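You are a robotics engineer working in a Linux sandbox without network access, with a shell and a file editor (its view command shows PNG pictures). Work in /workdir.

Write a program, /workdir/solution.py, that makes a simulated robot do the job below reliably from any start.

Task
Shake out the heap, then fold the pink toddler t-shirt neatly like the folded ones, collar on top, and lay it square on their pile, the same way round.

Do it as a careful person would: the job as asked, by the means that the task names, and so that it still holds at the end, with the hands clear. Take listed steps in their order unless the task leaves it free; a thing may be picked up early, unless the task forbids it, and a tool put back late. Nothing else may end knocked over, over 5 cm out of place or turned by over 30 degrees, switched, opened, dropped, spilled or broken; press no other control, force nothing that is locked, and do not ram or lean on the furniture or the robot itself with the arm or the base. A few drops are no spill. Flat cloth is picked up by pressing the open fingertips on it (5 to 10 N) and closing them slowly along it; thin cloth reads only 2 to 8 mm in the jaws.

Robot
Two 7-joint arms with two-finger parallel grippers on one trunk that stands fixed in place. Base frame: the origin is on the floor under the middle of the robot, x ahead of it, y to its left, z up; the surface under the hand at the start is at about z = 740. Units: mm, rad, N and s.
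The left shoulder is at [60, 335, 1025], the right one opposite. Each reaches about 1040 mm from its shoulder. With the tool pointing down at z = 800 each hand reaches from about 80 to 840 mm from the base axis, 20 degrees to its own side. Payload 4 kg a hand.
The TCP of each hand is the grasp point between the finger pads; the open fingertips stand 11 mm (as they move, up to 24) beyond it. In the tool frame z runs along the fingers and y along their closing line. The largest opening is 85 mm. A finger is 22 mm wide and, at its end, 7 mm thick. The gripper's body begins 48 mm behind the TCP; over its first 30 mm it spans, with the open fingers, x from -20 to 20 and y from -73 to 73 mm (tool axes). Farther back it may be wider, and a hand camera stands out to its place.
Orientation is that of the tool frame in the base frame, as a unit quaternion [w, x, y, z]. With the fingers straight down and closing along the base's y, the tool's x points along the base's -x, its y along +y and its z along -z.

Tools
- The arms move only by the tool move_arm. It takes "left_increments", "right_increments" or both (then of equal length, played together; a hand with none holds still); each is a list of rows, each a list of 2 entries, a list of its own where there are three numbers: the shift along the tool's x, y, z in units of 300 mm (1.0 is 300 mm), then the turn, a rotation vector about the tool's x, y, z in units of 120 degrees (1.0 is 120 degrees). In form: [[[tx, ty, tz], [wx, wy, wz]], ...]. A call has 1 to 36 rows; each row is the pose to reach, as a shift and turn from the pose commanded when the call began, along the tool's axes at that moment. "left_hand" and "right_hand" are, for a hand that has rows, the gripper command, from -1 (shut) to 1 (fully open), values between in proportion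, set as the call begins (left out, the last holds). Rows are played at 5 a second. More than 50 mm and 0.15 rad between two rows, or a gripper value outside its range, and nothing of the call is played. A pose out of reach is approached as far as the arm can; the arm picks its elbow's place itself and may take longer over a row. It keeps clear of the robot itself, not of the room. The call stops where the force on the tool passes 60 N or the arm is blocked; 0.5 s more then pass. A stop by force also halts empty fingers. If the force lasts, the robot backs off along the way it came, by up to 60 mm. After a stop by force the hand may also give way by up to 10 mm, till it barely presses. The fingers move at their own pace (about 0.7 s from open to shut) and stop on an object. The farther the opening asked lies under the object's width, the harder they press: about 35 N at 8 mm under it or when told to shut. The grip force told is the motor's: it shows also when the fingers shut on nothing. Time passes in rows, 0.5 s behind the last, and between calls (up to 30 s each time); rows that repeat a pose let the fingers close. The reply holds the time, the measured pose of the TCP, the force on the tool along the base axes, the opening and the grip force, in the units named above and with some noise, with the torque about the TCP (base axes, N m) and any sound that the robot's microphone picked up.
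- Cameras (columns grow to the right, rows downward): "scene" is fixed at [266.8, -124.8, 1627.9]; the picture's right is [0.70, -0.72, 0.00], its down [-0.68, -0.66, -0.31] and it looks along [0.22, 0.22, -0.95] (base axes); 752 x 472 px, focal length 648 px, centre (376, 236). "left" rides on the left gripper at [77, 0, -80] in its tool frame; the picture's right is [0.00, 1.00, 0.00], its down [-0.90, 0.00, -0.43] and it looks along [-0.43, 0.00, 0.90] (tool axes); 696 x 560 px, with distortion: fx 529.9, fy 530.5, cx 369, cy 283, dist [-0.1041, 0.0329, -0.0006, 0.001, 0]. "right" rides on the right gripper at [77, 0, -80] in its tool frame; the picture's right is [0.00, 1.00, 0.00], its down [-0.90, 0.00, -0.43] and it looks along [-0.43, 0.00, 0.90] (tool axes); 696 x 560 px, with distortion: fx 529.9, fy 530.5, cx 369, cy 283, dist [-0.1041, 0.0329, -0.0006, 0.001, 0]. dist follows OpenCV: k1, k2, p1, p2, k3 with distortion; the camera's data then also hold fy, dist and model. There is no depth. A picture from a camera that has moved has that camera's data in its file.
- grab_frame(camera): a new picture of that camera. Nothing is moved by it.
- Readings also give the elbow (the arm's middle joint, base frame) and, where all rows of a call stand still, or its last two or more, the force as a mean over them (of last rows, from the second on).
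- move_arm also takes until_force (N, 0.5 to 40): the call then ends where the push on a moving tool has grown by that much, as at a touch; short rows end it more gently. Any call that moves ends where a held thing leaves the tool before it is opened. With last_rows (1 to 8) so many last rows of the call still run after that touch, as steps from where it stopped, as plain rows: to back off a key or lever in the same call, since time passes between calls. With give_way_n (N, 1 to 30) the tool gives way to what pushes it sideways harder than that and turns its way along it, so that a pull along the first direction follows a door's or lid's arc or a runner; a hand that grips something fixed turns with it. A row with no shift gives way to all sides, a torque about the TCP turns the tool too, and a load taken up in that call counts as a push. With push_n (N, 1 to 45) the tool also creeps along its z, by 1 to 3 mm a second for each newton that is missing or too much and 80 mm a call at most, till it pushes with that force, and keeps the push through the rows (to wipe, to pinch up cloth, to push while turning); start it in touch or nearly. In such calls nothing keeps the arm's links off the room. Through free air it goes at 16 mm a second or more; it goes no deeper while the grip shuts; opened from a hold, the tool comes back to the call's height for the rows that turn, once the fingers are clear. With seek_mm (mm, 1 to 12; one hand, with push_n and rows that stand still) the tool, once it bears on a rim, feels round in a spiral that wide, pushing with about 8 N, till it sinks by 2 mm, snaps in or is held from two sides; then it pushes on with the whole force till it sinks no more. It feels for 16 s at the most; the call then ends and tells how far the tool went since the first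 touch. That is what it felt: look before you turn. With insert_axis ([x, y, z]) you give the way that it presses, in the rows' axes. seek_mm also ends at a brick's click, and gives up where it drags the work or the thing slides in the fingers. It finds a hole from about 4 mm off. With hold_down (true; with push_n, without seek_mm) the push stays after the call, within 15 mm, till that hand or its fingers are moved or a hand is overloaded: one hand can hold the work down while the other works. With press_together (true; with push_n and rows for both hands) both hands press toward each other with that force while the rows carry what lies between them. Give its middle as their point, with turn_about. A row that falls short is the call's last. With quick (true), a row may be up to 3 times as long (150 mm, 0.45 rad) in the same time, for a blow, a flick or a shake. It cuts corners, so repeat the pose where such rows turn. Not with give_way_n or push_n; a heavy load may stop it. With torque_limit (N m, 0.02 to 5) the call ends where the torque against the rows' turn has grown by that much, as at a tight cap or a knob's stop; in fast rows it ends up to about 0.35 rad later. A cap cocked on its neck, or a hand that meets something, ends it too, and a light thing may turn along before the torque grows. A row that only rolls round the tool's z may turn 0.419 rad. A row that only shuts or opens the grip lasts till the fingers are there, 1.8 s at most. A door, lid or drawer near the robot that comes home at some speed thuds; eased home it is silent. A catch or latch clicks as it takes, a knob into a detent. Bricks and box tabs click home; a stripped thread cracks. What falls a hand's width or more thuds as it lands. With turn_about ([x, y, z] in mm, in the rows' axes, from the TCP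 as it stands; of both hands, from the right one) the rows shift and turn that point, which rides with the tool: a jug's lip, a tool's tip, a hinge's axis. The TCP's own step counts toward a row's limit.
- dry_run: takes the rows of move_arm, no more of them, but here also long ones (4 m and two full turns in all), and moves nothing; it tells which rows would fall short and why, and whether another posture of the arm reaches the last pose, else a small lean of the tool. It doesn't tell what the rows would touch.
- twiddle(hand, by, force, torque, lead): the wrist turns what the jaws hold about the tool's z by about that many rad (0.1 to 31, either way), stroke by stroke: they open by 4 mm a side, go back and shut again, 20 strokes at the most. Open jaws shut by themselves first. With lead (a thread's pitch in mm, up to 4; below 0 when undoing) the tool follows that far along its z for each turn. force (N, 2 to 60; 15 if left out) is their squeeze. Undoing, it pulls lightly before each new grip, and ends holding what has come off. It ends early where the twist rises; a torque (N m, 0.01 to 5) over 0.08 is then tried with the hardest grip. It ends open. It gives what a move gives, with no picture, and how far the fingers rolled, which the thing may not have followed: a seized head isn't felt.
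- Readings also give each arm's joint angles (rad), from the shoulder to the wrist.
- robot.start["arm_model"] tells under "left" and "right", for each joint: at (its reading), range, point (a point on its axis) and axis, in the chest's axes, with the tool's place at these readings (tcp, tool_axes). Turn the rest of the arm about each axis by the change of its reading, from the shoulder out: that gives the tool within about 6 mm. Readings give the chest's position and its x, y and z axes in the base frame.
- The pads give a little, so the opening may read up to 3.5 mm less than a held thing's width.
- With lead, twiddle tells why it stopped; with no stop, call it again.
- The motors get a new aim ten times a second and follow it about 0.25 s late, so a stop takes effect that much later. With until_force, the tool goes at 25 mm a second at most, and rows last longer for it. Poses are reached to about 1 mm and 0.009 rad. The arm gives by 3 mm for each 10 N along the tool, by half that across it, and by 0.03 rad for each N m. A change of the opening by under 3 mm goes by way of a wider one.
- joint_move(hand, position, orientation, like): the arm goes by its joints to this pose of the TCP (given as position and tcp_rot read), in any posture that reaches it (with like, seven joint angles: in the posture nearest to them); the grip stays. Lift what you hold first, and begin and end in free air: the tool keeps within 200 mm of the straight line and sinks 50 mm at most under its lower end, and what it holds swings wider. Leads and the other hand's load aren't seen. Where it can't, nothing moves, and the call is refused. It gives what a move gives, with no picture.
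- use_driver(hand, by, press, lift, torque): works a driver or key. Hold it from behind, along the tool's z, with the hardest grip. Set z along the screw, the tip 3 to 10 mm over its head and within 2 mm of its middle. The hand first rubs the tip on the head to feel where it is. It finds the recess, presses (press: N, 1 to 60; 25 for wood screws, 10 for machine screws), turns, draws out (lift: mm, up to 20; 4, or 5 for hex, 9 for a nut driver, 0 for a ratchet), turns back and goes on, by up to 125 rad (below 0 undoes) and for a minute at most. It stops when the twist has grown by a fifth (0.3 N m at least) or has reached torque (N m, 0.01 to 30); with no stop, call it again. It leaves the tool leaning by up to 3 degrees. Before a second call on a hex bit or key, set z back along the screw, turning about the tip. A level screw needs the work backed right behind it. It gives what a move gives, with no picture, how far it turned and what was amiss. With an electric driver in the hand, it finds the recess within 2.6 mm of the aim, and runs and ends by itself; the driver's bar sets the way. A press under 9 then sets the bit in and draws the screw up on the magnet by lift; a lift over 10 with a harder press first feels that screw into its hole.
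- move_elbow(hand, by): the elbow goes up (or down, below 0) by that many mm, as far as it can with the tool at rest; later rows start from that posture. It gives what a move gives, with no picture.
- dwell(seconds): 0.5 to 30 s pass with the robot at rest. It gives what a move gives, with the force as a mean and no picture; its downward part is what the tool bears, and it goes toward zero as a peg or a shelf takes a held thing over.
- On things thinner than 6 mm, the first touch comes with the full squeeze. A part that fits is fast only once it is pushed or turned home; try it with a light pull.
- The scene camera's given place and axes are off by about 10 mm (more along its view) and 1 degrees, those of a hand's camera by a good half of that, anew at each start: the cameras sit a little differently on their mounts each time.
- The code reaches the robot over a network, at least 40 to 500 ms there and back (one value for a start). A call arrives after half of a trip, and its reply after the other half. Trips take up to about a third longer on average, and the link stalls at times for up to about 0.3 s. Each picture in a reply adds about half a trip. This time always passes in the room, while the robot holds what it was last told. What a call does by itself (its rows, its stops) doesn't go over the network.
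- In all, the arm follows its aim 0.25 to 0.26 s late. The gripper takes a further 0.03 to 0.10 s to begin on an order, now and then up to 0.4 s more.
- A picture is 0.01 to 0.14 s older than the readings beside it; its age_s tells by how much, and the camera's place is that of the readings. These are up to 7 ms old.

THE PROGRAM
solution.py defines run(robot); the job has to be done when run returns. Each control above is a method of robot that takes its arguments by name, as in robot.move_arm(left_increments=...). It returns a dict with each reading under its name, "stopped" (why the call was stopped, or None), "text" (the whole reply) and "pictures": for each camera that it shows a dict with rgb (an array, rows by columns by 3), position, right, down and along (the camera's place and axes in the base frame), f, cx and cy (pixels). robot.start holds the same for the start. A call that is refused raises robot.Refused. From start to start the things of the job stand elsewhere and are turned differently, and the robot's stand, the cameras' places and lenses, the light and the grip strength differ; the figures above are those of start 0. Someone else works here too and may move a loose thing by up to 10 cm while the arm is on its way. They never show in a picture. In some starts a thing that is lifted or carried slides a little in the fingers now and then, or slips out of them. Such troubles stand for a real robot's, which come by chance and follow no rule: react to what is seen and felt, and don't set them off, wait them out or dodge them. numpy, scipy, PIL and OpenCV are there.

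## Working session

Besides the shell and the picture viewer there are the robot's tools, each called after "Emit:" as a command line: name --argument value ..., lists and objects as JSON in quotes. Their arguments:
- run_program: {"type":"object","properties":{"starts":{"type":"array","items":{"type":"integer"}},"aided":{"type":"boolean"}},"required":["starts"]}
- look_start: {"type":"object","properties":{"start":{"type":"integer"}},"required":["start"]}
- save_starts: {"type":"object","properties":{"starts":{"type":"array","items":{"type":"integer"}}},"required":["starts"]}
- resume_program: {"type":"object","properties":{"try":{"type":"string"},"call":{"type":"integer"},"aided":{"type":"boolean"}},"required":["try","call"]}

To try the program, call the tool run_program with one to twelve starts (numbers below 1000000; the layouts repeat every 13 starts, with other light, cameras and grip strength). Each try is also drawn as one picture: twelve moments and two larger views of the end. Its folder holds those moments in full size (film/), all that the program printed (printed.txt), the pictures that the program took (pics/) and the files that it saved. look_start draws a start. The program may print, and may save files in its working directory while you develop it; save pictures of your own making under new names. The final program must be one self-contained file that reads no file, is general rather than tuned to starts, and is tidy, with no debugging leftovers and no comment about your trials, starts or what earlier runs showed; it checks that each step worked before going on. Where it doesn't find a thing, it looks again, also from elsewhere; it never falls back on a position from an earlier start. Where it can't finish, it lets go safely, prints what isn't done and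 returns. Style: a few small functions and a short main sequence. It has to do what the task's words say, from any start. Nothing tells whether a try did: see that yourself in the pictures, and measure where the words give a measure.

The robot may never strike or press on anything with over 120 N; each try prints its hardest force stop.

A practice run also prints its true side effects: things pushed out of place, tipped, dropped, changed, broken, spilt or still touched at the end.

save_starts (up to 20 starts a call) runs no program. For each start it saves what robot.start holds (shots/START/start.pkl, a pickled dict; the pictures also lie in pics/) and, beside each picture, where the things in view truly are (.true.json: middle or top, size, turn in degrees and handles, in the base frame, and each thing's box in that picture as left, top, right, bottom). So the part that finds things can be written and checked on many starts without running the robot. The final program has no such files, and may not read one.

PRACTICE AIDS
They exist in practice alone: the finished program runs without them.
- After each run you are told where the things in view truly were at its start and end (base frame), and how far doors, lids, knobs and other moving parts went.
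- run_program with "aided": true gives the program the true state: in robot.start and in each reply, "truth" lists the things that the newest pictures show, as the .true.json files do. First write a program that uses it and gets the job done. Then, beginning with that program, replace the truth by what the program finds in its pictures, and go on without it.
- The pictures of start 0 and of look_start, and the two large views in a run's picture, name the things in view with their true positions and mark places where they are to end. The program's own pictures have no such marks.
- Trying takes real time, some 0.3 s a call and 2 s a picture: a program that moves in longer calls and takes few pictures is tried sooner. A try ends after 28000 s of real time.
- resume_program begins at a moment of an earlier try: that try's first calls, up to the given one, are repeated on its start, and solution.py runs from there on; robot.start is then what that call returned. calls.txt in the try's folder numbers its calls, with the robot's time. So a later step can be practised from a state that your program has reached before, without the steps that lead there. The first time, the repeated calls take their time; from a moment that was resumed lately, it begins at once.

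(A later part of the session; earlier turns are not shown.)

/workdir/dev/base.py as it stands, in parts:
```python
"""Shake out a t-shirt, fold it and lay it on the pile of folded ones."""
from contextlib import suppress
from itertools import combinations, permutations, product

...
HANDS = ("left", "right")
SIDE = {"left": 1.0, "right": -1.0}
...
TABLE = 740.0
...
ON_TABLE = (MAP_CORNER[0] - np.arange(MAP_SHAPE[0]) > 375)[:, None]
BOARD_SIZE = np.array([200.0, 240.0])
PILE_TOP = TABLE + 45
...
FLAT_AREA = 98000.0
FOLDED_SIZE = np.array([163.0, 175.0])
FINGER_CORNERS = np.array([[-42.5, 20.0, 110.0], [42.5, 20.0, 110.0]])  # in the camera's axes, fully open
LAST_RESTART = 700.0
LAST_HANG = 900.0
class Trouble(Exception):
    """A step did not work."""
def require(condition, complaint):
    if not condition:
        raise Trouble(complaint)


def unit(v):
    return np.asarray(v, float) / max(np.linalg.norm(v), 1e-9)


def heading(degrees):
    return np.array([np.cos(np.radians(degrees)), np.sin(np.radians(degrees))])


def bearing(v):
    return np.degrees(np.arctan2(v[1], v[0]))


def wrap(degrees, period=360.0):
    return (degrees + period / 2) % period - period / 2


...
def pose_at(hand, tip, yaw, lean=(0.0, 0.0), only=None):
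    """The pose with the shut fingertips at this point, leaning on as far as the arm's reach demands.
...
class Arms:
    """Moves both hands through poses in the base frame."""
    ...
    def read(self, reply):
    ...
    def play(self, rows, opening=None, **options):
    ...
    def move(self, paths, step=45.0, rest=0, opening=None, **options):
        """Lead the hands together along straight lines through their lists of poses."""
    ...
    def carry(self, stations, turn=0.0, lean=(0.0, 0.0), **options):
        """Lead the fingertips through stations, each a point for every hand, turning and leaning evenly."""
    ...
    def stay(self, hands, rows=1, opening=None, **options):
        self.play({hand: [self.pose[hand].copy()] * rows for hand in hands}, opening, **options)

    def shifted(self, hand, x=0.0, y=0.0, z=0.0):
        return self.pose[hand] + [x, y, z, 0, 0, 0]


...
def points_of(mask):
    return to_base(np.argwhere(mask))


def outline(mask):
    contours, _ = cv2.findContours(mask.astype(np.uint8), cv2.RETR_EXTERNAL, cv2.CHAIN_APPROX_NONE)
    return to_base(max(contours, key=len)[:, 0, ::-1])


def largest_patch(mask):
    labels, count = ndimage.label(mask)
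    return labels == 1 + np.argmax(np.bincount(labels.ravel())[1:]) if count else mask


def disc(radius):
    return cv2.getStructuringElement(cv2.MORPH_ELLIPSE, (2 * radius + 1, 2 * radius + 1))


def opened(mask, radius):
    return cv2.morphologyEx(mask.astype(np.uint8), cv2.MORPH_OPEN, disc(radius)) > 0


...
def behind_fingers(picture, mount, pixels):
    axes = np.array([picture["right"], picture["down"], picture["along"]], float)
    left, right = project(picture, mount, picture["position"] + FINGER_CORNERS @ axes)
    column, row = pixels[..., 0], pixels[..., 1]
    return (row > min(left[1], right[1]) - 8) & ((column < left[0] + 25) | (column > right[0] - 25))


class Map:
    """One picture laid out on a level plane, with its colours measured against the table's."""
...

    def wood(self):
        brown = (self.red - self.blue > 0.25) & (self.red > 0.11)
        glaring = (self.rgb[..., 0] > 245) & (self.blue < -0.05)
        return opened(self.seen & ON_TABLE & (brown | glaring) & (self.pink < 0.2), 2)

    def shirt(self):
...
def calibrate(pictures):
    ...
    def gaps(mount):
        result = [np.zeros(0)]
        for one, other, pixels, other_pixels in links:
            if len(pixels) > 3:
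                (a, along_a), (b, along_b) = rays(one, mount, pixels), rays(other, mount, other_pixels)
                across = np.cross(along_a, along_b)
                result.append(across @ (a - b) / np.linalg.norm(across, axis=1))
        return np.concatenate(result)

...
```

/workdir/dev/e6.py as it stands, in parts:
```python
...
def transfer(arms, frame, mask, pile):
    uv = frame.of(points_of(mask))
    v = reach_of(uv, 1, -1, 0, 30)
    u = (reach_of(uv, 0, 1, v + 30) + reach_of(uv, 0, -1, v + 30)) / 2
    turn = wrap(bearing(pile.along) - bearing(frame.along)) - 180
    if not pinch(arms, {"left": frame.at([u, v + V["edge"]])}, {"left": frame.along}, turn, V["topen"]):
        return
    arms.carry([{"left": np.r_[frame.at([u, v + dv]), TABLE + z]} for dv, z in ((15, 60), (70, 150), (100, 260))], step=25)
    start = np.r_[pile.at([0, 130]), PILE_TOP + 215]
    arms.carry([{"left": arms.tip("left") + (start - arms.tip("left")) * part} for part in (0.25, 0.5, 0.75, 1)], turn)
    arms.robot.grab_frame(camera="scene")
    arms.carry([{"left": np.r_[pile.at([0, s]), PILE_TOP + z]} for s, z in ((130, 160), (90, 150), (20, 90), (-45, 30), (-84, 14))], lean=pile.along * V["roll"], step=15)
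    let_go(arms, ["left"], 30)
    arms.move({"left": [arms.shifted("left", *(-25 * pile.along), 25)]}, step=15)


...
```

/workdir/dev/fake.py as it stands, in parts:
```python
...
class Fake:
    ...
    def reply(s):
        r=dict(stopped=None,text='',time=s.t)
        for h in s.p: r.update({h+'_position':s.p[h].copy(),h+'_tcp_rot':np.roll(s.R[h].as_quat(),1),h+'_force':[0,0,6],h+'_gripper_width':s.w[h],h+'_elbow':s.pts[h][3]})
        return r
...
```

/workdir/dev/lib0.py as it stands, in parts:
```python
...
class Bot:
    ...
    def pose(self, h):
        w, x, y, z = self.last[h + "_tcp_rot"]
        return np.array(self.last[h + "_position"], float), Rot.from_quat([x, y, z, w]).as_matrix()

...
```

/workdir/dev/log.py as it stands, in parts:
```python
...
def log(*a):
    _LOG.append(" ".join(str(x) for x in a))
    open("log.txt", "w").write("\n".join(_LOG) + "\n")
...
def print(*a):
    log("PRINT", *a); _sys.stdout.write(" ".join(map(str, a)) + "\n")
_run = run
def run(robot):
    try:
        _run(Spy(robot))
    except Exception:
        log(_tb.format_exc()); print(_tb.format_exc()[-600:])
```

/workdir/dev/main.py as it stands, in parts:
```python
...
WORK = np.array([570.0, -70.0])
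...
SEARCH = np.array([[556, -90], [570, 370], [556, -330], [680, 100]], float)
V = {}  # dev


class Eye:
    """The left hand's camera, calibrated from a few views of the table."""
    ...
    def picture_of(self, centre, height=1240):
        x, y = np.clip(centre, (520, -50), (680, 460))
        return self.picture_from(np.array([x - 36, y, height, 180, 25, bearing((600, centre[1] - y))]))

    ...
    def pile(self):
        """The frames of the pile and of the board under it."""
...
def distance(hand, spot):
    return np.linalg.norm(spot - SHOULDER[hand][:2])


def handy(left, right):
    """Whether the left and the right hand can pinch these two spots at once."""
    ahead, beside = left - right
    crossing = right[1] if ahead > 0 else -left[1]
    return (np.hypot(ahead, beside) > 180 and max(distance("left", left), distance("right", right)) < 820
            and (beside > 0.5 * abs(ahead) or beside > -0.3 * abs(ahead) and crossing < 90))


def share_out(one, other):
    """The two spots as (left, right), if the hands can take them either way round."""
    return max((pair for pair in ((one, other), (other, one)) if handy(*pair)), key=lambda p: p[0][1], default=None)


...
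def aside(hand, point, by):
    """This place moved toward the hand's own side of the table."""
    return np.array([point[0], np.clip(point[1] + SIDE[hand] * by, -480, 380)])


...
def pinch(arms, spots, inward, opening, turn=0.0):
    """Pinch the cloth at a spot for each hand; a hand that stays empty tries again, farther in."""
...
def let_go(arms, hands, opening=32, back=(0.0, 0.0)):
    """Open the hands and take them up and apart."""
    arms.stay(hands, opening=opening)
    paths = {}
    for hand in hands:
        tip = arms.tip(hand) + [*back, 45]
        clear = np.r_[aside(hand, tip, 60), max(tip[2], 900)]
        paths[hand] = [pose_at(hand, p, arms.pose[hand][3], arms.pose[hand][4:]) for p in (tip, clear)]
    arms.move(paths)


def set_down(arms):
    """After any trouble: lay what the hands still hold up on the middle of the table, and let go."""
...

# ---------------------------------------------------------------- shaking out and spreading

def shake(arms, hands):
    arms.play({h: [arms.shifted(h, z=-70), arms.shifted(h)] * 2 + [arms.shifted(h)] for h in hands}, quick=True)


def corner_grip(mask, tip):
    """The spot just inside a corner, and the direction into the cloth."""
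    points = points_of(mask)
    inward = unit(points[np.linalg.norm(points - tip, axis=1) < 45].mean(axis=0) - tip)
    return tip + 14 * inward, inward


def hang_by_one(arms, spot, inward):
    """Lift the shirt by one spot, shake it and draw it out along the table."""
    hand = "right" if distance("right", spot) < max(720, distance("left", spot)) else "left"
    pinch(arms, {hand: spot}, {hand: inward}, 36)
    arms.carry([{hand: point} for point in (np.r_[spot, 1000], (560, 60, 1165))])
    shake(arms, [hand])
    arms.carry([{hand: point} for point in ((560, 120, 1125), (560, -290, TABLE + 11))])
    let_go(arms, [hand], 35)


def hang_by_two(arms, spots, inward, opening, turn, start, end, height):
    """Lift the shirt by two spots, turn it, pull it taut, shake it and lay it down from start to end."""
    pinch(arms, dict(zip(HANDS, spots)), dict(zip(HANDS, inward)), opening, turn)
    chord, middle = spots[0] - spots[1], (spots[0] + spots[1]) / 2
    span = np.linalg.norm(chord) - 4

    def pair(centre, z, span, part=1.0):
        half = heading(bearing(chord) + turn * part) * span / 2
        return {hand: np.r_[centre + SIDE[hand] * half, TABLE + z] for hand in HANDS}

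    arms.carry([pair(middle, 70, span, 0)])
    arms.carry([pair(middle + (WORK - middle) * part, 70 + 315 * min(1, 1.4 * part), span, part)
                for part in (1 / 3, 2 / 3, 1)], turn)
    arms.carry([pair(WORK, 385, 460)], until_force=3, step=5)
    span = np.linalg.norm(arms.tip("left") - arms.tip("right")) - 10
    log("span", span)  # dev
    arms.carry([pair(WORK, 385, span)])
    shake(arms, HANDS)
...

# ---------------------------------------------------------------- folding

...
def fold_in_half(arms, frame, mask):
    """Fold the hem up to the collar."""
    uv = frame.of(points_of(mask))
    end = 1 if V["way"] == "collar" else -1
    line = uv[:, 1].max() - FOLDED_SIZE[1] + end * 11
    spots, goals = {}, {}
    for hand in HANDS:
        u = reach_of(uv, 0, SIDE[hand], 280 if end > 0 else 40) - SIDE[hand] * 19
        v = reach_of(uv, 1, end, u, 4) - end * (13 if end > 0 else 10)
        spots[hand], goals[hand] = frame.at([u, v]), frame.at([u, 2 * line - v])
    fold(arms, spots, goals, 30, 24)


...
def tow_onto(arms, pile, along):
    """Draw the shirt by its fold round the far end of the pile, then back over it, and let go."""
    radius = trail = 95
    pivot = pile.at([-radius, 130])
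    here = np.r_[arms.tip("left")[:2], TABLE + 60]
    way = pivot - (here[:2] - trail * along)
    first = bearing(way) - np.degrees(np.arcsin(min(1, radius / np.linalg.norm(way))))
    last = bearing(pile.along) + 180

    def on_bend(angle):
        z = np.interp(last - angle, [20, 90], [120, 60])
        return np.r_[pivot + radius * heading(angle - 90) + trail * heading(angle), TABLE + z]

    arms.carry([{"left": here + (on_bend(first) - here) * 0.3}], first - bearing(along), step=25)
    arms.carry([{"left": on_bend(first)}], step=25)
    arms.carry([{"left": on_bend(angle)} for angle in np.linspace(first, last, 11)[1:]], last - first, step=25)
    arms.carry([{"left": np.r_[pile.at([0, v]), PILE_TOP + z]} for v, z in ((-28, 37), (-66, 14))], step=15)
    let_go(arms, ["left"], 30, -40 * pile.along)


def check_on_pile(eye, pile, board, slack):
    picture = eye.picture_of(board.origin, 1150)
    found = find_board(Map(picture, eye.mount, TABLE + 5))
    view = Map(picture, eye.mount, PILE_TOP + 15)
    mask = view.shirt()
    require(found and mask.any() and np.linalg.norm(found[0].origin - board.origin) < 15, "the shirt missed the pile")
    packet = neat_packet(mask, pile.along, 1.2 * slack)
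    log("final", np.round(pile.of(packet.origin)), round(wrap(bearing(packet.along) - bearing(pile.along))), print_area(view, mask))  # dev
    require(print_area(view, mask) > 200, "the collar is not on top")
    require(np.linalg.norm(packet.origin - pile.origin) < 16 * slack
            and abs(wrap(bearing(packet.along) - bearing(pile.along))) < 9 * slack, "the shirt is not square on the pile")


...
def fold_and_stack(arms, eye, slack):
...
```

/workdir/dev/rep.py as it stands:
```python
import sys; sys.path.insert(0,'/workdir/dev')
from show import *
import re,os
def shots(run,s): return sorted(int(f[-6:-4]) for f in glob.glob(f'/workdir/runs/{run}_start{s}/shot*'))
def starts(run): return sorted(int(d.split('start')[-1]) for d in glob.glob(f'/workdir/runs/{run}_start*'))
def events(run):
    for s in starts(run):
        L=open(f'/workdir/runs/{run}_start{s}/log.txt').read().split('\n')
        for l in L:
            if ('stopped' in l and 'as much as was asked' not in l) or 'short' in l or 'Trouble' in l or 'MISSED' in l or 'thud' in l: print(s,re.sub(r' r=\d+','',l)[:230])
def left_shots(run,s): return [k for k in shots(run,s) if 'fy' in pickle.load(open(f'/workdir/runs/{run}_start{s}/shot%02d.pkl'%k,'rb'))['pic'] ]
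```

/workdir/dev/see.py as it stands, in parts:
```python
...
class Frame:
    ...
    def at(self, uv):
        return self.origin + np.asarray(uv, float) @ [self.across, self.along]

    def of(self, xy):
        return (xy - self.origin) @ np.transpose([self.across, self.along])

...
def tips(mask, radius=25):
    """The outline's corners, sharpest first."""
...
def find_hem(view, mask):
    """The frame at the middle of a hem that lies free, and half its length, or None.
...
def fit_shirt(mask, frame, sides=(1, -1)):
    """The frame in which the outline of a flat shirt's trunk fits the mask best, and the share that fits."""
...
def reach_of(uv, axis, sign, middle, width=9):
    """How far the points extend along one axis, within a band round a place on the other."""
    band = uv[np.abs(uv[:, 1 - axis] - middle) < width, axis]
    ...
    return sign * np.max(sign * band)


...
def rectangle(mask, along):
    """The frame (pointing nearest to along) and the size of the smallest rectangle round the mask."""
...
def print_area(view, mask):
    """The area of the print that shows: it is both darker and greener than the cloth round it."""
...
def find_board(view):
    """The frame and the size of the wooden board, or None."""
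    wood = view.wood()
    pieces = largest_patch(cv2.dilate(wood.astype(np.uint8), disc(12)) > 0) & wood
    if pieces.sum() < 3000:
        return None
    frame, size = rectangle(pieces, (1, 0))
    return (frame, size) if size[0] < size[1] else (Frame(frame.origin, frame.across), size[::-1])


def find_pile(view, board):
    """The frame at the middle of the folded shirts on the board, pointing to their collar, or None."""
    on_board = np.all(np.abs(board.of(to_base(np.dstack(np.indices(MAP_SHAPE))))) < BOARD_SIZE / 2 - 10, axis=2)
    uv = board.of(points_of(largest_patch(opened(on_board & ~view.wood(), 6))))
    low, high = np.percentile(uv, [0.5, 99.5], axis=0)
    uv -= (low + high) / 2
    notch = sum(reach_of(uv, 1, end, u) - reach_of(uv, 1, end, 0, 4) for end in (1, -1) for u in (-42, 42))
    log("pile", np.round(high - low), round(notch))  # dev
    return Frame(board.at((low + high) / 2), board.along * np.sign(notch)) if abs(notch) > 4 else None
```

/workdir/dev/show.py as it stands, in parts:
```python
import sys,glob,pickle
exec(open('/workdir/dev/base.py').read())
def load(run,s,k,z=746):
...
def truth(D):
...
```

View /workdir/tmp/a.png

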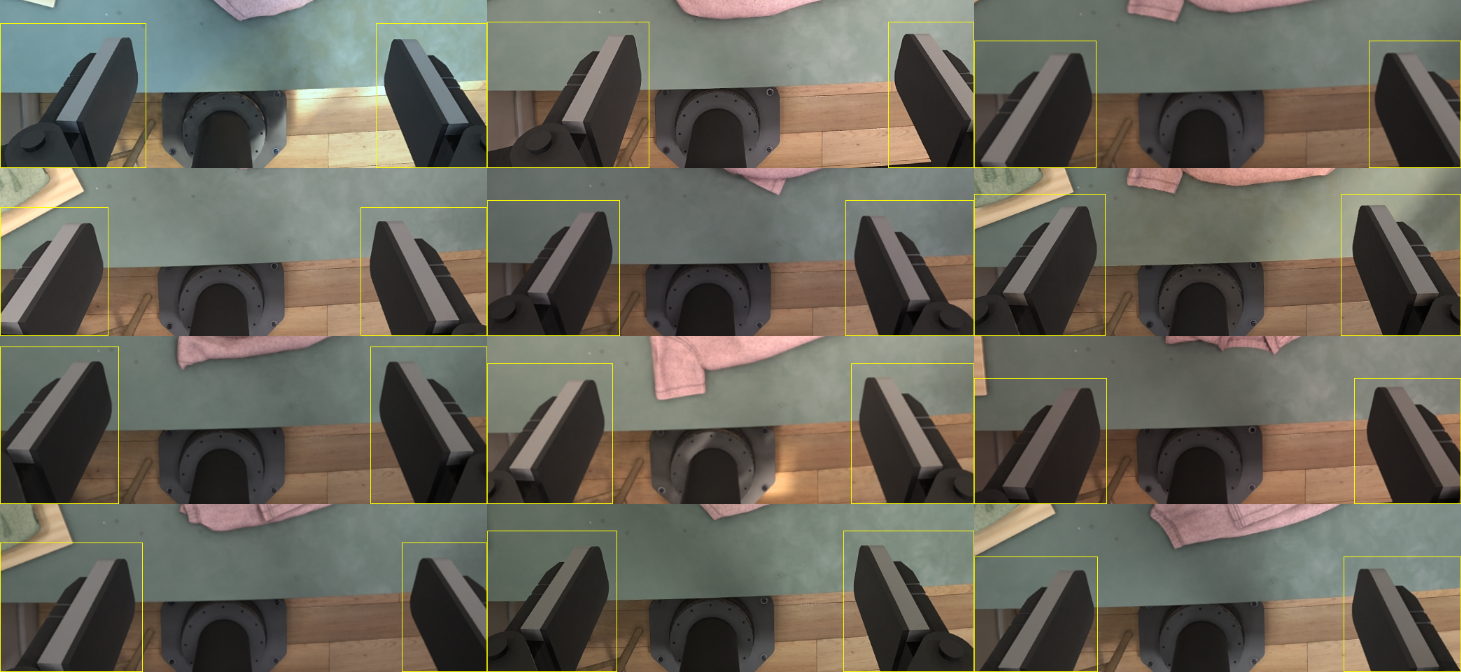

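```bash
cd /workdir && python3 - <<'E'
p='/workdir/dev/base.py'; s=open(p).read()
def rep(a,b):
    global s
    assert s.count(a)==1,(a,s.count(a)); s=s.replace(a,b)
rep("[[-42.5, 20.0, 110.0], [42.5, 20.0, 110.0]]","[[-38.5, 21.5, 110.0], [38.5, 21.5, 110.0]]")
rep("(row > min(left[1], right[1]) - 8) & ((column < left[0] + 25) | (column > right[0] - 25))","(row > min(left[1], right[1])) & ((column < left[0]) | (column > right[0]))")
open(p,'w').write(s)

p='/workdir/dev/main.py'; s=open(p).read()
rep("V = {}  # dev\n","")
rep("(520, -50), (680, 460)","(520, -50), (680, 420)")
rep('''    """Open the hands and take them up and apart."""
    arms.stay(hands, opening=opening)
    paths = {}
    for hand in hands:
        tip = arms.tip(hand) + [*back, 45]
        clear = np.r_[aside(hand, tip, 60), max(tip[2], 900)]
        paths[hand] = [pose_at(hand, p, arms.pose[hand][3], arms.pose[hand][4:]) for p in (tip, clear)]
    arms.move(paths)
''','''    """Open the hands, raise them a little closer together so that no cloth stays taut on them, and part them."""
    arms.stay(hands, opening=opening)
    middle = np.mean([arms.tip(hand) for hand in hands], axis=0)
    paths = {}
    for hand in hands:
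        tip = arms.tip(hand) + [*back, 45] + 5 * unit(middle - arms.tip(hand))
        way = tip, np.r_[tip[:2], max(tip[2], 860)], np.r_[aside(hand, tip, 60), max(tip[2], 920)]
        paths[hand] = [pose_at(hand, point, arms.pose[hand][3], arms.pose[hand][4:]) for point in way]
    arms.move(paths)
''')
a=s.index("# ---------------------------------------------------------------- shaking out"); b=s.index("# ---------------------------------------------------------------- folding")
s=s[:a]+'''# ---------------------------------------------------------------- shaking out and spreading

class Sight:
    """What one picture tells about the shirt before it is folded."""

    def __init__(self, view, mask):
        self.mask = mask
        self.points = points_of(mask)
        self.hem = find_hem(view, mask)
        self.frame, self.share = fit_shirt(mask, self.hem[0]) if self.hem else (None, 0)
        self.face_up = print_area(view, mask) > 300

    def ready(self, slack):
        """Whether it lies flat and face down, sleeves out and collar away, where both hands can fold it."""
        if self.face_up or self.share <= max(0.8, 1 - 0.07 * slack):
            return False
        across = self.frame.of(self.points)[:, 0]
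        return (len(self.points) > FLAT_AREA * (1 - 0.08 * slack) and min(across.max(), -across.min()) > 170
                and abs(bearing(self.frame.along)) < 12 and np.linalg.norm(self.frame.at([0, 140]) - WORK) < 45)

    def strayed(self):
        return np.linalg.norm(self.points.mean(axis=0) - WORK) > 240

    def packed(self):
        return len(self.points) > 0.82 * rectangle(self.mask, (1, 0))[1].prod()

    def corner_grip(self, tip):
        """The spot just inside a corner, and the direction into the cloth."""
        inward = unit(self.points[np.linalg.norm(self.points - tip, axis=1) < 45].mean(axis=0) - tip)
        return tip + 14 * inward, inward


def lift(arms, hands):
    arms.carry([{hand: np.r_[arms.tip(hand)[:2], arms.tip(hand)[2] + 70] for hand in hands}], until_force=15, step=5)
    require(not arms.reply["stopped"], "the cloth is caught")


def shake(arms, hands):
    arms.play({h: [arms.shifted(h, z=-70), arms.shifted(h)] * 2 + [arms.shifted(h)] for h in hands}, quick=True)


def hang_by_one(arms, spot, inward):
    """Lift the shirt by one spot, shake it and draw it out along the table."""
    hand = "right" if distance("right", spot) < max(720, distance("left", spot)) else "left"
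    pinch(arms, {hand: spot}, {hand: inward}, 36)
    lift(arms, [hand])
    arms.carry([{hand: point} for point in (np.r_[spot, 1080], (560, 60, 1165))])
    shake(arms, [hand])
    arms.carry([{hand: point} for point in ((560, 120, 1125), (560, -290, TABLE + 11))])
    let_go(arms, [hand], 35)


def hang_by_two(arms, spots, inward, opening, turn, start, end, height):
    """Lift the shirt by two spots, turn it, pull it taut, shake it and lay it down from start to end."""
    pinch(arms, dict(zip(HANDS, spots)), dict(zip(HANDS, inward)), opening, turn)
    lift(arms, HANDS)
    chord, middle = spots[0] - spots[1], (spots[0] + spots[1]) / 2
    span = np.linalg.norm(chord) - 4

    def pair(centre, z, span, part=1.0):
        half = heading(bearing(chord) + turn * part) * span / 2
        return {hand: np.r_[centre + SIDE[hand] * half, TABLE + z] for hand in HANDS}

    arms.carry([pair(middle + (WORK - middle) * part, 70 + 315 * min(1, 1.4 * part), span, part)
                for part in (1 / 3, 2 / 3, 1)], turn)
    arms.carry([pair(WORK, 385, 460)], until_force=3, step=5)
    span = np.linalg.norm(arms.tip("left") - arms.tip("right")) - 10
    arms.carry([pair(WORK, 385, span)])
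    shake(arms, HANDS)
    start, end = WORK + start, WORK + end
    arms.carry([pair(start, height, span)], rest=2)
    arms.carry([pair(end - 35 * unit(end - start), 16, span), pair(end, 8, span)])
    let_go(arms, HANDS, 35)


# Each of the next three gives the arguments of a hang by two, or None if the shirt does not offer it.

def by_tips(sight, tried):
    """Two corners far apart. After such a hang the one that hung lowest lies farthest away and is taken next."""
    pairs = combinations(tips(sight.mask, 35), 2)
    if tried[-1:] == ["tips"]:
        rim = outline(sight.mask)
        pairs = [(rim[np.argmax(rim[:, 0])], rim[np.argmax(rim @ [-0.5, side])]) for side in (1, -1)]
    pairs = sorted(filter(None, (share_out(*pair) for pair in pairs)), key=lambda p: np.linalg.norm(p[0] - p[1]))
    if not pairs or "one" not in tried:
        return None
    spots, inward = zip(*map(sight.corner_grip, pairs[0 if tried[-2:] == ["tips", "tips"] else -1]))
    return spots, inward, 36, wrap(90 - bearing(spots[0] - spots[1])), (275, 0), (-115, 0), 345


def by_hem(sight):
    """The hem's corners. The shirt is laid out sideways, so that either hand can take either shoulder."""
    if not sight.hem:
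        return None
    frame, half = sight.hem
    uv = frame.of(sight.points)
    spots = share_out(*(frame.at([u, reach_of(uv, 1, -1, u) + 6]) for u in (half - 17, 17 - half)))
    turn = wrap(90 - bearing(frame.along))
    turn = turn if abs(turn) < 115 else wrap(turn + 180)
    return spots and (spots, [frame.along] * 2, 28, turn, (0, 155), (0, -225), 355)


def by_shoulders(sight, turn_over):
    """The shoulders. The shirt is laid out with the collar away from the robot."""
    if sight.share <= 0.8:
        return None
    frame, uv = sight.frame, sight.frame.of(sight.points)
    spots = [frame.at([u, reach_of(uv, 1, 1, u, 3) - 8]) for u in ((-120, 120) if turn_over else (120, -120))]
    turn = wrap(90 - bearing(spots[0] - spots[1]))
    return (spots, [-frame.along] * 2, 28, turn, (-205, 0), (142, 0), 335) if handy(*spots) else None


def open_further(arms, sight, tried):
    """One more hang, by the best grip on offer; none is taken more than thrice between two hangs by one hand."""
    if sight.strayed() or tried[-2:] == ["one", "one"] or (not tried and sight.packed()):
        depth = ndimage.distance_transform_edt(sight.mask)
        tried.append("middle")
        return hang_by_one(arms, random.choice(points_of(depth > depth.max() / 2)), np.array([0, 1.0]))
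    recent = list(takewhile("one".__ne__, reversed(tried)))
    for name, hang in (("shoulders", by_shoulders(sight, sight.face_up)), ("hem", by_hem(sight)),
                       ("shoulders", by_shoulders(sight, not sight.face_up)), ("tips", by_tips(sight, tried))):
        if hang and recent.count(name) < 3:
            tried.append(name)
            return hang_by_two(arms, *hang)
    tried.append("one")
    corner = min(tips(sight.mask, 35), key=lambda tip: min(distance(h, tip) for h in HANDS) > 740 or tip[0] < 375)
    return hang_by_one(arms, *sight.corner_grip(corner))


def spread(arms, eye, slack):
    """Shake the shirt out until it lies ready for folding; its frame and mask."""
    tried = []
    while arms.reply["time"] < LAST_HANG:
        sight = Sight(*eye.shirt())
        log("area", len(sight.points) / 100, "hem", sight.hem and np.round(sight.hem[0].origin).tolist(), "share", round(sight.share, 2), "front", sight.face_up, tried)  # dev
        if sight.ready(slack + 0.5 * max(0, tried.count("shoulders") - 1)):
            return sight.frame, sight.mask
        try:
            open_further(arms, sight, tried)
        except Trouble as trouble:
            print("While spreading:", trouble)
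            set_down(arms)
    raise Trouble("the shirt would not lie flat")


'''+s[b:]
rep('''    end = 1 if V["way"] == "collar" else -1
    line = uv[:, 1].max() - FOLDED_SIZE[1] + end * 11
    spots, goals = {}, {}
    for hand in HANDS:
        u = reach_of(uv, 0, SIDE[hand], 280 if end > 0 else 40) - SIDE[hand] * 19
        v = reach_of(uv, 1, end, u, 4) - end * (13 if end > 0 else 10)
        spots[hand], goals[hand] = frame.at([u, v]), frame.at([u, 2 * line - v])
''','''    line = uv[:, 1].max() - FOLDED_SIZE[1] - 11
    spots, goals = {}, {}
    for hand in HANDS:
        u = reach_of(uv, 0, SIDE[hand], 40) - SIDE[hand] * 19
        v = reach_of(uv, 1, -1, u, 4) + 10
        spots[hand], goals[hand] = frame.at([u, v]), frame.at([u + 4, 2 * line - v])
''')
rep('''    end = 1 if V["way"] == "collar" else -1
    v = reach_of(uv, 1, end, 0, 30)
    u = (reach_of(uv, 0, 1, v - 30 * end) + reach_of(uv, 0, -1, v - 30 * end)) / 2
    turn = wrap(bearing(pile.along) - bearing(packet.along)) + 180
    pinch(arms, {"left": packet.at([u, v - 10 * end])}, {"left": -end * packet.along}, 30, turn)
    if end < 0:
        roll = (0, 30), (-120, 50), (-100, 110), (-30, 150), (40, 150), (110, 115), (170, 60)
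        arms.carry([{"left": np.r_[packet.at([u, v + way]), TABLE + z]} for way, z in roll], step=20)
''','''    v = reach_of(uv, 1, -1, 0, 30)
    u = (reach_of(uv, 0, 1, v + 30) + reach_of(uv, 0, -1, v + 30)) / 2
    turn = wrap(bearing(pile.along) - bearing(packet.along)) + 180
    pinch(arms, {"left": packet.at([u, v + 10])}, {"left": packet.along}, 30, turn)
    roll = (0, 30), (-120, 50), (-100, 110), (-30, 150), (40, 150), (110, 115), (170, 60)
    arms.carry([{"left": np.r_[packet.at([u, v + way]), TABLE + z]} for way, z in roll], step=20)
''')
rep("pivot = pile.at([-radius, 130])","pivot = pile.at([-radius - 10, 130])")
rep("np.r_[pile.at([0, v]), PILE_TOP + z]} for v, z in ((-28, 37), (-66, 14))","np.r_[pile.at([-4, v]), PILE_TOP + z]} for v, z in ((-31, 37), (-69, 14))")
rep("np.linalg.norm(packet.origin - pile.origin) < 16 * slack","np.linalg.norm(packet.origin - pile.origin) < 20 * slack")
a=s.index("def run(robot):")
s=s[:a]+'''def run(robot):
    arms, eye = Arms(robot), None
    for slack in np.arange(1, 2.5, 0.25):
        try:
            eye = eye or Eye(arms)
            fold_and_stack(arms, eye, slack)
            print("The shirt lies folded on the pile.")
            return
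        except Trouble as trouble:
            print("Trouble:", trouble)
            set_down(arms)
        if arms.reply["time"] > LAST_RESTART:
            break
    print("Not done: the shirt does not lie neatly folded on the pile.")
'''
open(p,'w').write(s)
p='/workdir/dev/base.py'; s=open(p).read()
rep("from contextlib import suppress\nfrom itertools import combinations, permutations, product","import random\nfrom contextlib import suppress\nfrom itertools import combinations, permutations, product, takewhile")
open(p,'w').write(s)
E
cat dev/base.py dev/see.py dev/main.py dev/log.py > solution.py
cat > tmp/k2.py <<'E'
import sys,os; sys.path.insert(0,'/workdir/dev')
from fake import *
import pickle as _pickle
exec(open('/workdir/solution.py').read().split('# ---- development')[0]); log=lambda *a:print('.',*a) if a[0] not in('pinch','span') else None
os.chdir('/workdir/tmp')
P=lambda s,k:pickle.load(open(f'/workdir/runs/010_start{s}/shot%02d.pkl'%k,'rb'))['pic']
mv=Fake.move_arm
def move_arm(s,**k):
    if k.get('until_force')==15: k.pop('until_force')
    return mv(s,**k)
Fake.move_arm=move_arm
class Seq:
    def __init__(s,pics): s.pics=pics
for s,ks in ((20,(1,2,3,4,5,6,8,11,12,13,14,15,16,17,18,19)),(23,(1,2,3,4,5,6,9,12,13,14,15,16,17,18,19,20))):
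    r=Fake(s%13,[P(s,k) for k in ks]); r.start['pictures']['left']=P(s,4)
    def shirt(self,z=TABLE+5):
        v=Map(self.picture_of(SEARCH[0]),self.mount,z); return v,v.shirt()
    Eye.shirt=shirt
    run(r); print(r.t)
E
ls shots | head -20 | tr '\n' ' '; time python3 tmp/k2.py
```

```text
0 1 10 1000 1001 1002 1003 1004 1005 1006 1007 1008 1009 1010 1011 1012 1013 1014 1015 1016 <string>:295: RuntimeWarning: invalid value encountered in divide
Traceback (most recent call last):
  File "/workdir/tmp/k2.py", line 19, in <module>
    run(r); print(r.t)
    ~~~^^^
  File "<string>", line 899, in run
  File "<string>", line 455, in __init__
  File "<string>", line 300, in calibrate
ValueError: Residuals are not finite in the initial point.

real	0m2.877s
user	0m3.003s
sys	0m0.458s
```

```bash
cd /workdir && sed -i 's|result.append(across @ (a - b) / np.linalg.norm(across, axis=1))|result.append(across @ (a - b) / (np.linalg.norm(across, axis=1) + 1e-9))|' dev/base.py && cat dev/base.py dev/see.py dev/main.py dev/log.py > solution.py && sed -i "s/r.start\['pictures'\]\['left'\]=P(s,4)/r.start['pictures']['left']=P(s,17)/" tmp/k2.py && time python3 tmp/k2.py
cat > tmp/s11.py <<'E'
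import sys; sys.path.insert(0,'/workdir/dev')
from rep import *
def log(*a): pass
exec(open('/workdir/dev/see.py').read())
for run in ('010',):
  for s in starts(run):
    out=[]
    for k in shots(run,s):
        D=pickle.load(open(f'/workdir/runs/{run}_start{s}/shot%02d.pkl'%k,'rb'))
        if 'spread' not in D['where']: continue
        M,D=load(run,s,k,745); m=M.shirt(); t=truth(D)
        if not t or m.sum()<2000: continue
        h=find_hem(M,m); c=np.array(t['own_corners'])[:2,:2]
        if h:
            e=np.linalg.norm(h[0].origin-c.mean(0))
            if e>25: out.append(f'{k}:FALSE({t["lies_open"]})')
        elif t['lies_open']>0.8: out.append(f'{k}:none({t["lies_open"]})')
    print(s,out)
E
time python3 tmp/s11.py
```

```text
. area 233.47 hem None share 0 front False []
. area 595.65 hem None share 0 front True ['one']
. area 687.26 hem None share 0 front True ['one', 'tips']
. area 680.48 hem [667.0, -92.0] share 0.68 front False ['one', 'tips', 'tips']
. area 878.37 hem [572.0, -314.0] share 1.0 front False ['one', 'tips', 'tips', 'hem']
. area 947.82 hem [422.0, -68.0] share 1.0 front False ['one', 'tips', 'tips', 'hem', 'shoulders']
. first side [82. 78. 79. 79. 80.] 1.0
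. strip [169. 343.] [167. 165. 162. 158. 160.] [ 1. -2. -1. -3. -5.]
. pile [155. 165.] 15
. packet [666. -78.] -6 [168. 176.] 0.93
   ['move_arm', 'carry', 'tow_onto'] gap 575 err 1 q7 2.2 ey 548 {'left': [630.0, 457.0, 884.0]}
   ['move_arm', 'picture_from', 'picture_of'] gap 573 err 0 q7 2.1 ey 538 {'left': [562.0, 420.0, 1150.0], 'right': [500.0, -480.0, 1000.0]}
Trouble: the shirt missed the pile
   ['move_arm', 'stay', 'let_go'] gap 573 err 0 q7 0.4 ey 538 {'left': [562.0, 420.0, 1150.0], 'right': [500.0, -480.0, 1000.0]}
   ['move_arm', 'let_go', 'set_down'] gap 573 err 0 q7 0.5 ey 531 {'left': [562.0, 379.0, 1194.0], 'right': [500.0, -480.0, 1046.0]}
13 []
14 []
15 []
16 ['12:none(0.81)', '13:none(0.81)', '14:FALSE(0.54)', '15:FALSE(0.54)', '19:FALSE(0.53)']
17 []
18 ['27:none(0.83)']
19 ['19:FALSE(0.71)', '20:FALSE(0.8)']
20 []
21 ['16:FALSE(0.61)', '17:FALSE(0.61)', '18:FALSE(0.83)']
22 []
23 []
24 []Traceback (most recent call last):
  File "/workdir/tmp/k2.py", line 19, in <module>
    run(r); print(r.t)
    ~~~^^^
  File "<string>", line 900, in run
  File "<string>", line 884, in fold_and_stack
  File "<string>", line 749, in spread
  File "/workdir/tmp/k2.py", line 17, in shirt
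    v=Map(self.picture_of(SEARCH[0]),self.mount,z); return v,v.shirt()
          ~~~~~~~~~~~~~~~^^^^^^^^^^^
  File "<string>", line 464, in picture_of
  File "<string>", line 460, in picture_from
  File "/workdir/dev/fake.py", line 17, in grab_frame
    def grab_frame(s,camera): return dict(s.reply(),pictures={camera:s.pics.pop(0) if camera=='left' else {}})
                                                                     ~~~~~~~~~~^^^
IndexError: pop from empty list

real	0m7.307s
user	0m7.626s
sys	0m0.660s

real	0m30.710s
user	0m30.663s
sys	0m1.642s
```

```bash
cd /workdir && python3 - <<'E'
def rep(a,b):
    global s
    assert s.count(a)==1,(a,s.count(a)); s=s.replace(a,b)
p='/workdir/dev/base.py'; s=open(p).read()
rep('''    def wood(self):
''','''    def board(self):
''')
rep('''        return opened(self.seen & ON_TABLE & (brown | glaring) & (self.pink < 0.2), 2)
''','''        wood = opened(self.seen & ON_TABLE & (brown | glaring) & (self.pink < 0.2), 2)
        return wood & largest_patch(cv2.dilate(wood.astype(np.uint8), disc(12)) > 0)
''')
open(p,'w').write(s)
p='/workdir/dev/see.py'; s=open(p).read()
rep('''    wood = view.wood()
    pieces = largest_patch(cv2.dilate(wood.astype(np.uint8), disc(12)) > 0) & wood
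    if pieces.sum() < 3000:
        return None
    frame, size = rectangle(pieces, (1, 0))
''','''    wood = view.board()
    if wood.sum() < 3000:
        return None
    frame, size = rectangle(wood, (1, 0))
''')
rep("~view.wood()","~view.board()")
open(p,'w').write(s)
p='/workdir/dev/main.py'; s=open(p).read()
rep('''    found = find_board(Map(picture, eye.mount, TABLE + 5))
    view = Map(picture, eye.mount, PILE_TOP + 15)
    mask = view.shirt()
    require(found and mask.any() and np.linalg.norm(found[0].origin - board.origin) < 15, "the shirt missed the pile")
''','''    wood = board.of(points_of(Map(picture, eye.mount, TABLE + 5).board()))
    require(np.any(np.abs(wood) > BOARD_SIZE / 2 + 12, axis=1).sum() < 0.1 * len(wood), "the pile has moved")
    view = Map(picture, eye.mount, PILE_TOP + 15)
    mask = view.shirt()
    require(mask.any(), "the shirt missed the pile")
''')
open(p,'w').write(s)
E
cat dev/base.py dev/see.py dev/main.py dev/log.py > solution.py; python3 tmp/k2.py | grep -v "^. area"
cat > tmp/s12.py <<'E'
import sys; sys.path.insert(0,'/workdir/dev')
from rep import *
def log(*a): print('   ',*a,end='')
exec(open('/workdir/dev/see.py').read())
for run in ('009','010',):
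  for s in starts(run):
    for k in shots(run,s):
        D=pickle.load(open(f'/workdir/runs/{run}_start{s}/shot%02d.pkl'%k,'rb'))
        if 'pile' not in D['where'] or D['pic']['position'][2]>1300: continue
        M,D=load(run,s,k,745); b,size=find_board(M); p=find_pile(load(run,s,k,PILE_TOP-10)[0],b)
        g=[t for t in D['truth'] if 'folded' in t['name'] and t['centre'][2]>768][0]
        print('  ',s,k,size.round(),p.of(np.array(g['centre'][:2])).round(),round(wrap(g['yaw']+90-bearing(p.along))))
E
python3 tmp/s12.py
```

```text
. first side [82. 78. 79. 79. 80.] 1.0
. strip [169. 343.] [167. 165. 162. 158. 160.] [ 1. -2. -1. -3. -5.]
. pile [155. 165.] 15
. packet [666. -78.] -6 [168. 176.] 0.93
   ['move_arm', 'carry', 'tow_onto'] gap 575 err 1 q7 2.2 ey 548 {'left': [630.0, 457.0, 884.0]}
   ['move_arm', 'picture_from', 'picture_of'] gap 573 err 0 q7 2.1 ey 538 {'left': [562.0, 420.0, 1150.0], 'right': [500.0, -480.0, 1000.0]}
. packet [595. 461.] 29 [180. 177.] 0.88
. final [9. 6.] 0 1092
The shirt lies folded on the pile.
247.0000000000001
. first side [83. 84. 82. 80. 78.] 1.0
. strip [160. 349.] [158. 159. 158. 153. 147.] [-1.  0. -1. -2. -3.]
   ['move_arm', 'pinch', 'fold'] gap 48 err 1 q7 2.6 ey 335 {'left': [429.0, -2.0, 846.0], 'right': [440.0, -127.0, 844.0]}
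   ['move_arm', 'pinch', 'fold'] gap 48 err 0 q7 2.6 ey 335 {'left': [429.0, -2.0, 831.0], 'right': [440.0, -127.0, 829.0]}
   ['move_arm', 'stay', 'press_and_close'] gap 48 err 0 q7 2.6 ey 335 {'left': [429.0, -2.0, 831.0], 'right': [440.0, -127.0, 829.0]}
   ['move_arm', 'stay', 'press_and_close'] gap 48 err 0 q7 2.6 ey 335 {'left': [429.0, -2.0, 831.0], 'right': [440.0, -127.0, 829.0]}
   ['move_arm', 'carry', 'fold'] gap 46 err 0 q7 2.6 ey 335 {'left': [734.0, 12.0, 788.0], 'right': [733.0, -114.0, 788.0]}
   ['move_arm', 'let_go', 'fold'] gap 45 err 0 q7 2.1 ey 335 {'left': [733.0, 67.0, 944.0], 'right': [732.0, -168.0, 944.0]}
. pile [154. 164.] 16
. packet [676. -65.] -4 [162. 177.] 0.9
   ['move_arm', 'carry', 'tow_onto'] gap 575 err 1 q7 1.8 ey 531 {'left': [580.0, 448.0, 884.0]}
. packet [553. 463.] 8 [171. 178.] 0.88
. final [ 8. 10.] 3 1044
The shirt lies folded on the pile.
245.40000000000006
    pile [155. 165.] 16   13 19 [200. 240.] [2. 2.] 1
    pile [154. 164.] 16   15 16 [200. 240.] [-1.  4.] 2
    pile [155. 165.] 16   16 34 [200. 240.] [-3.  3.] 1
    pile [154. 164.] 15   17 17 [200. 241.] [-0.  5.] 1
    pile [155. 164.] 15   18 17 [200. 241.] [-2.  4.] 1
    pile [155. 165.] 15   20 17 [200. 240.] [-1.  4.] 1
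    pile [155. 165.] 15   22 29 [201. 241.] [-1. -0.] 1
    pile [154. 164.] 16   23 18 [201. 241.] [-1. -0.] 1
    pile [154. 164.] 15   24 17 [200. 241.] [ 1. -0.] 1
```

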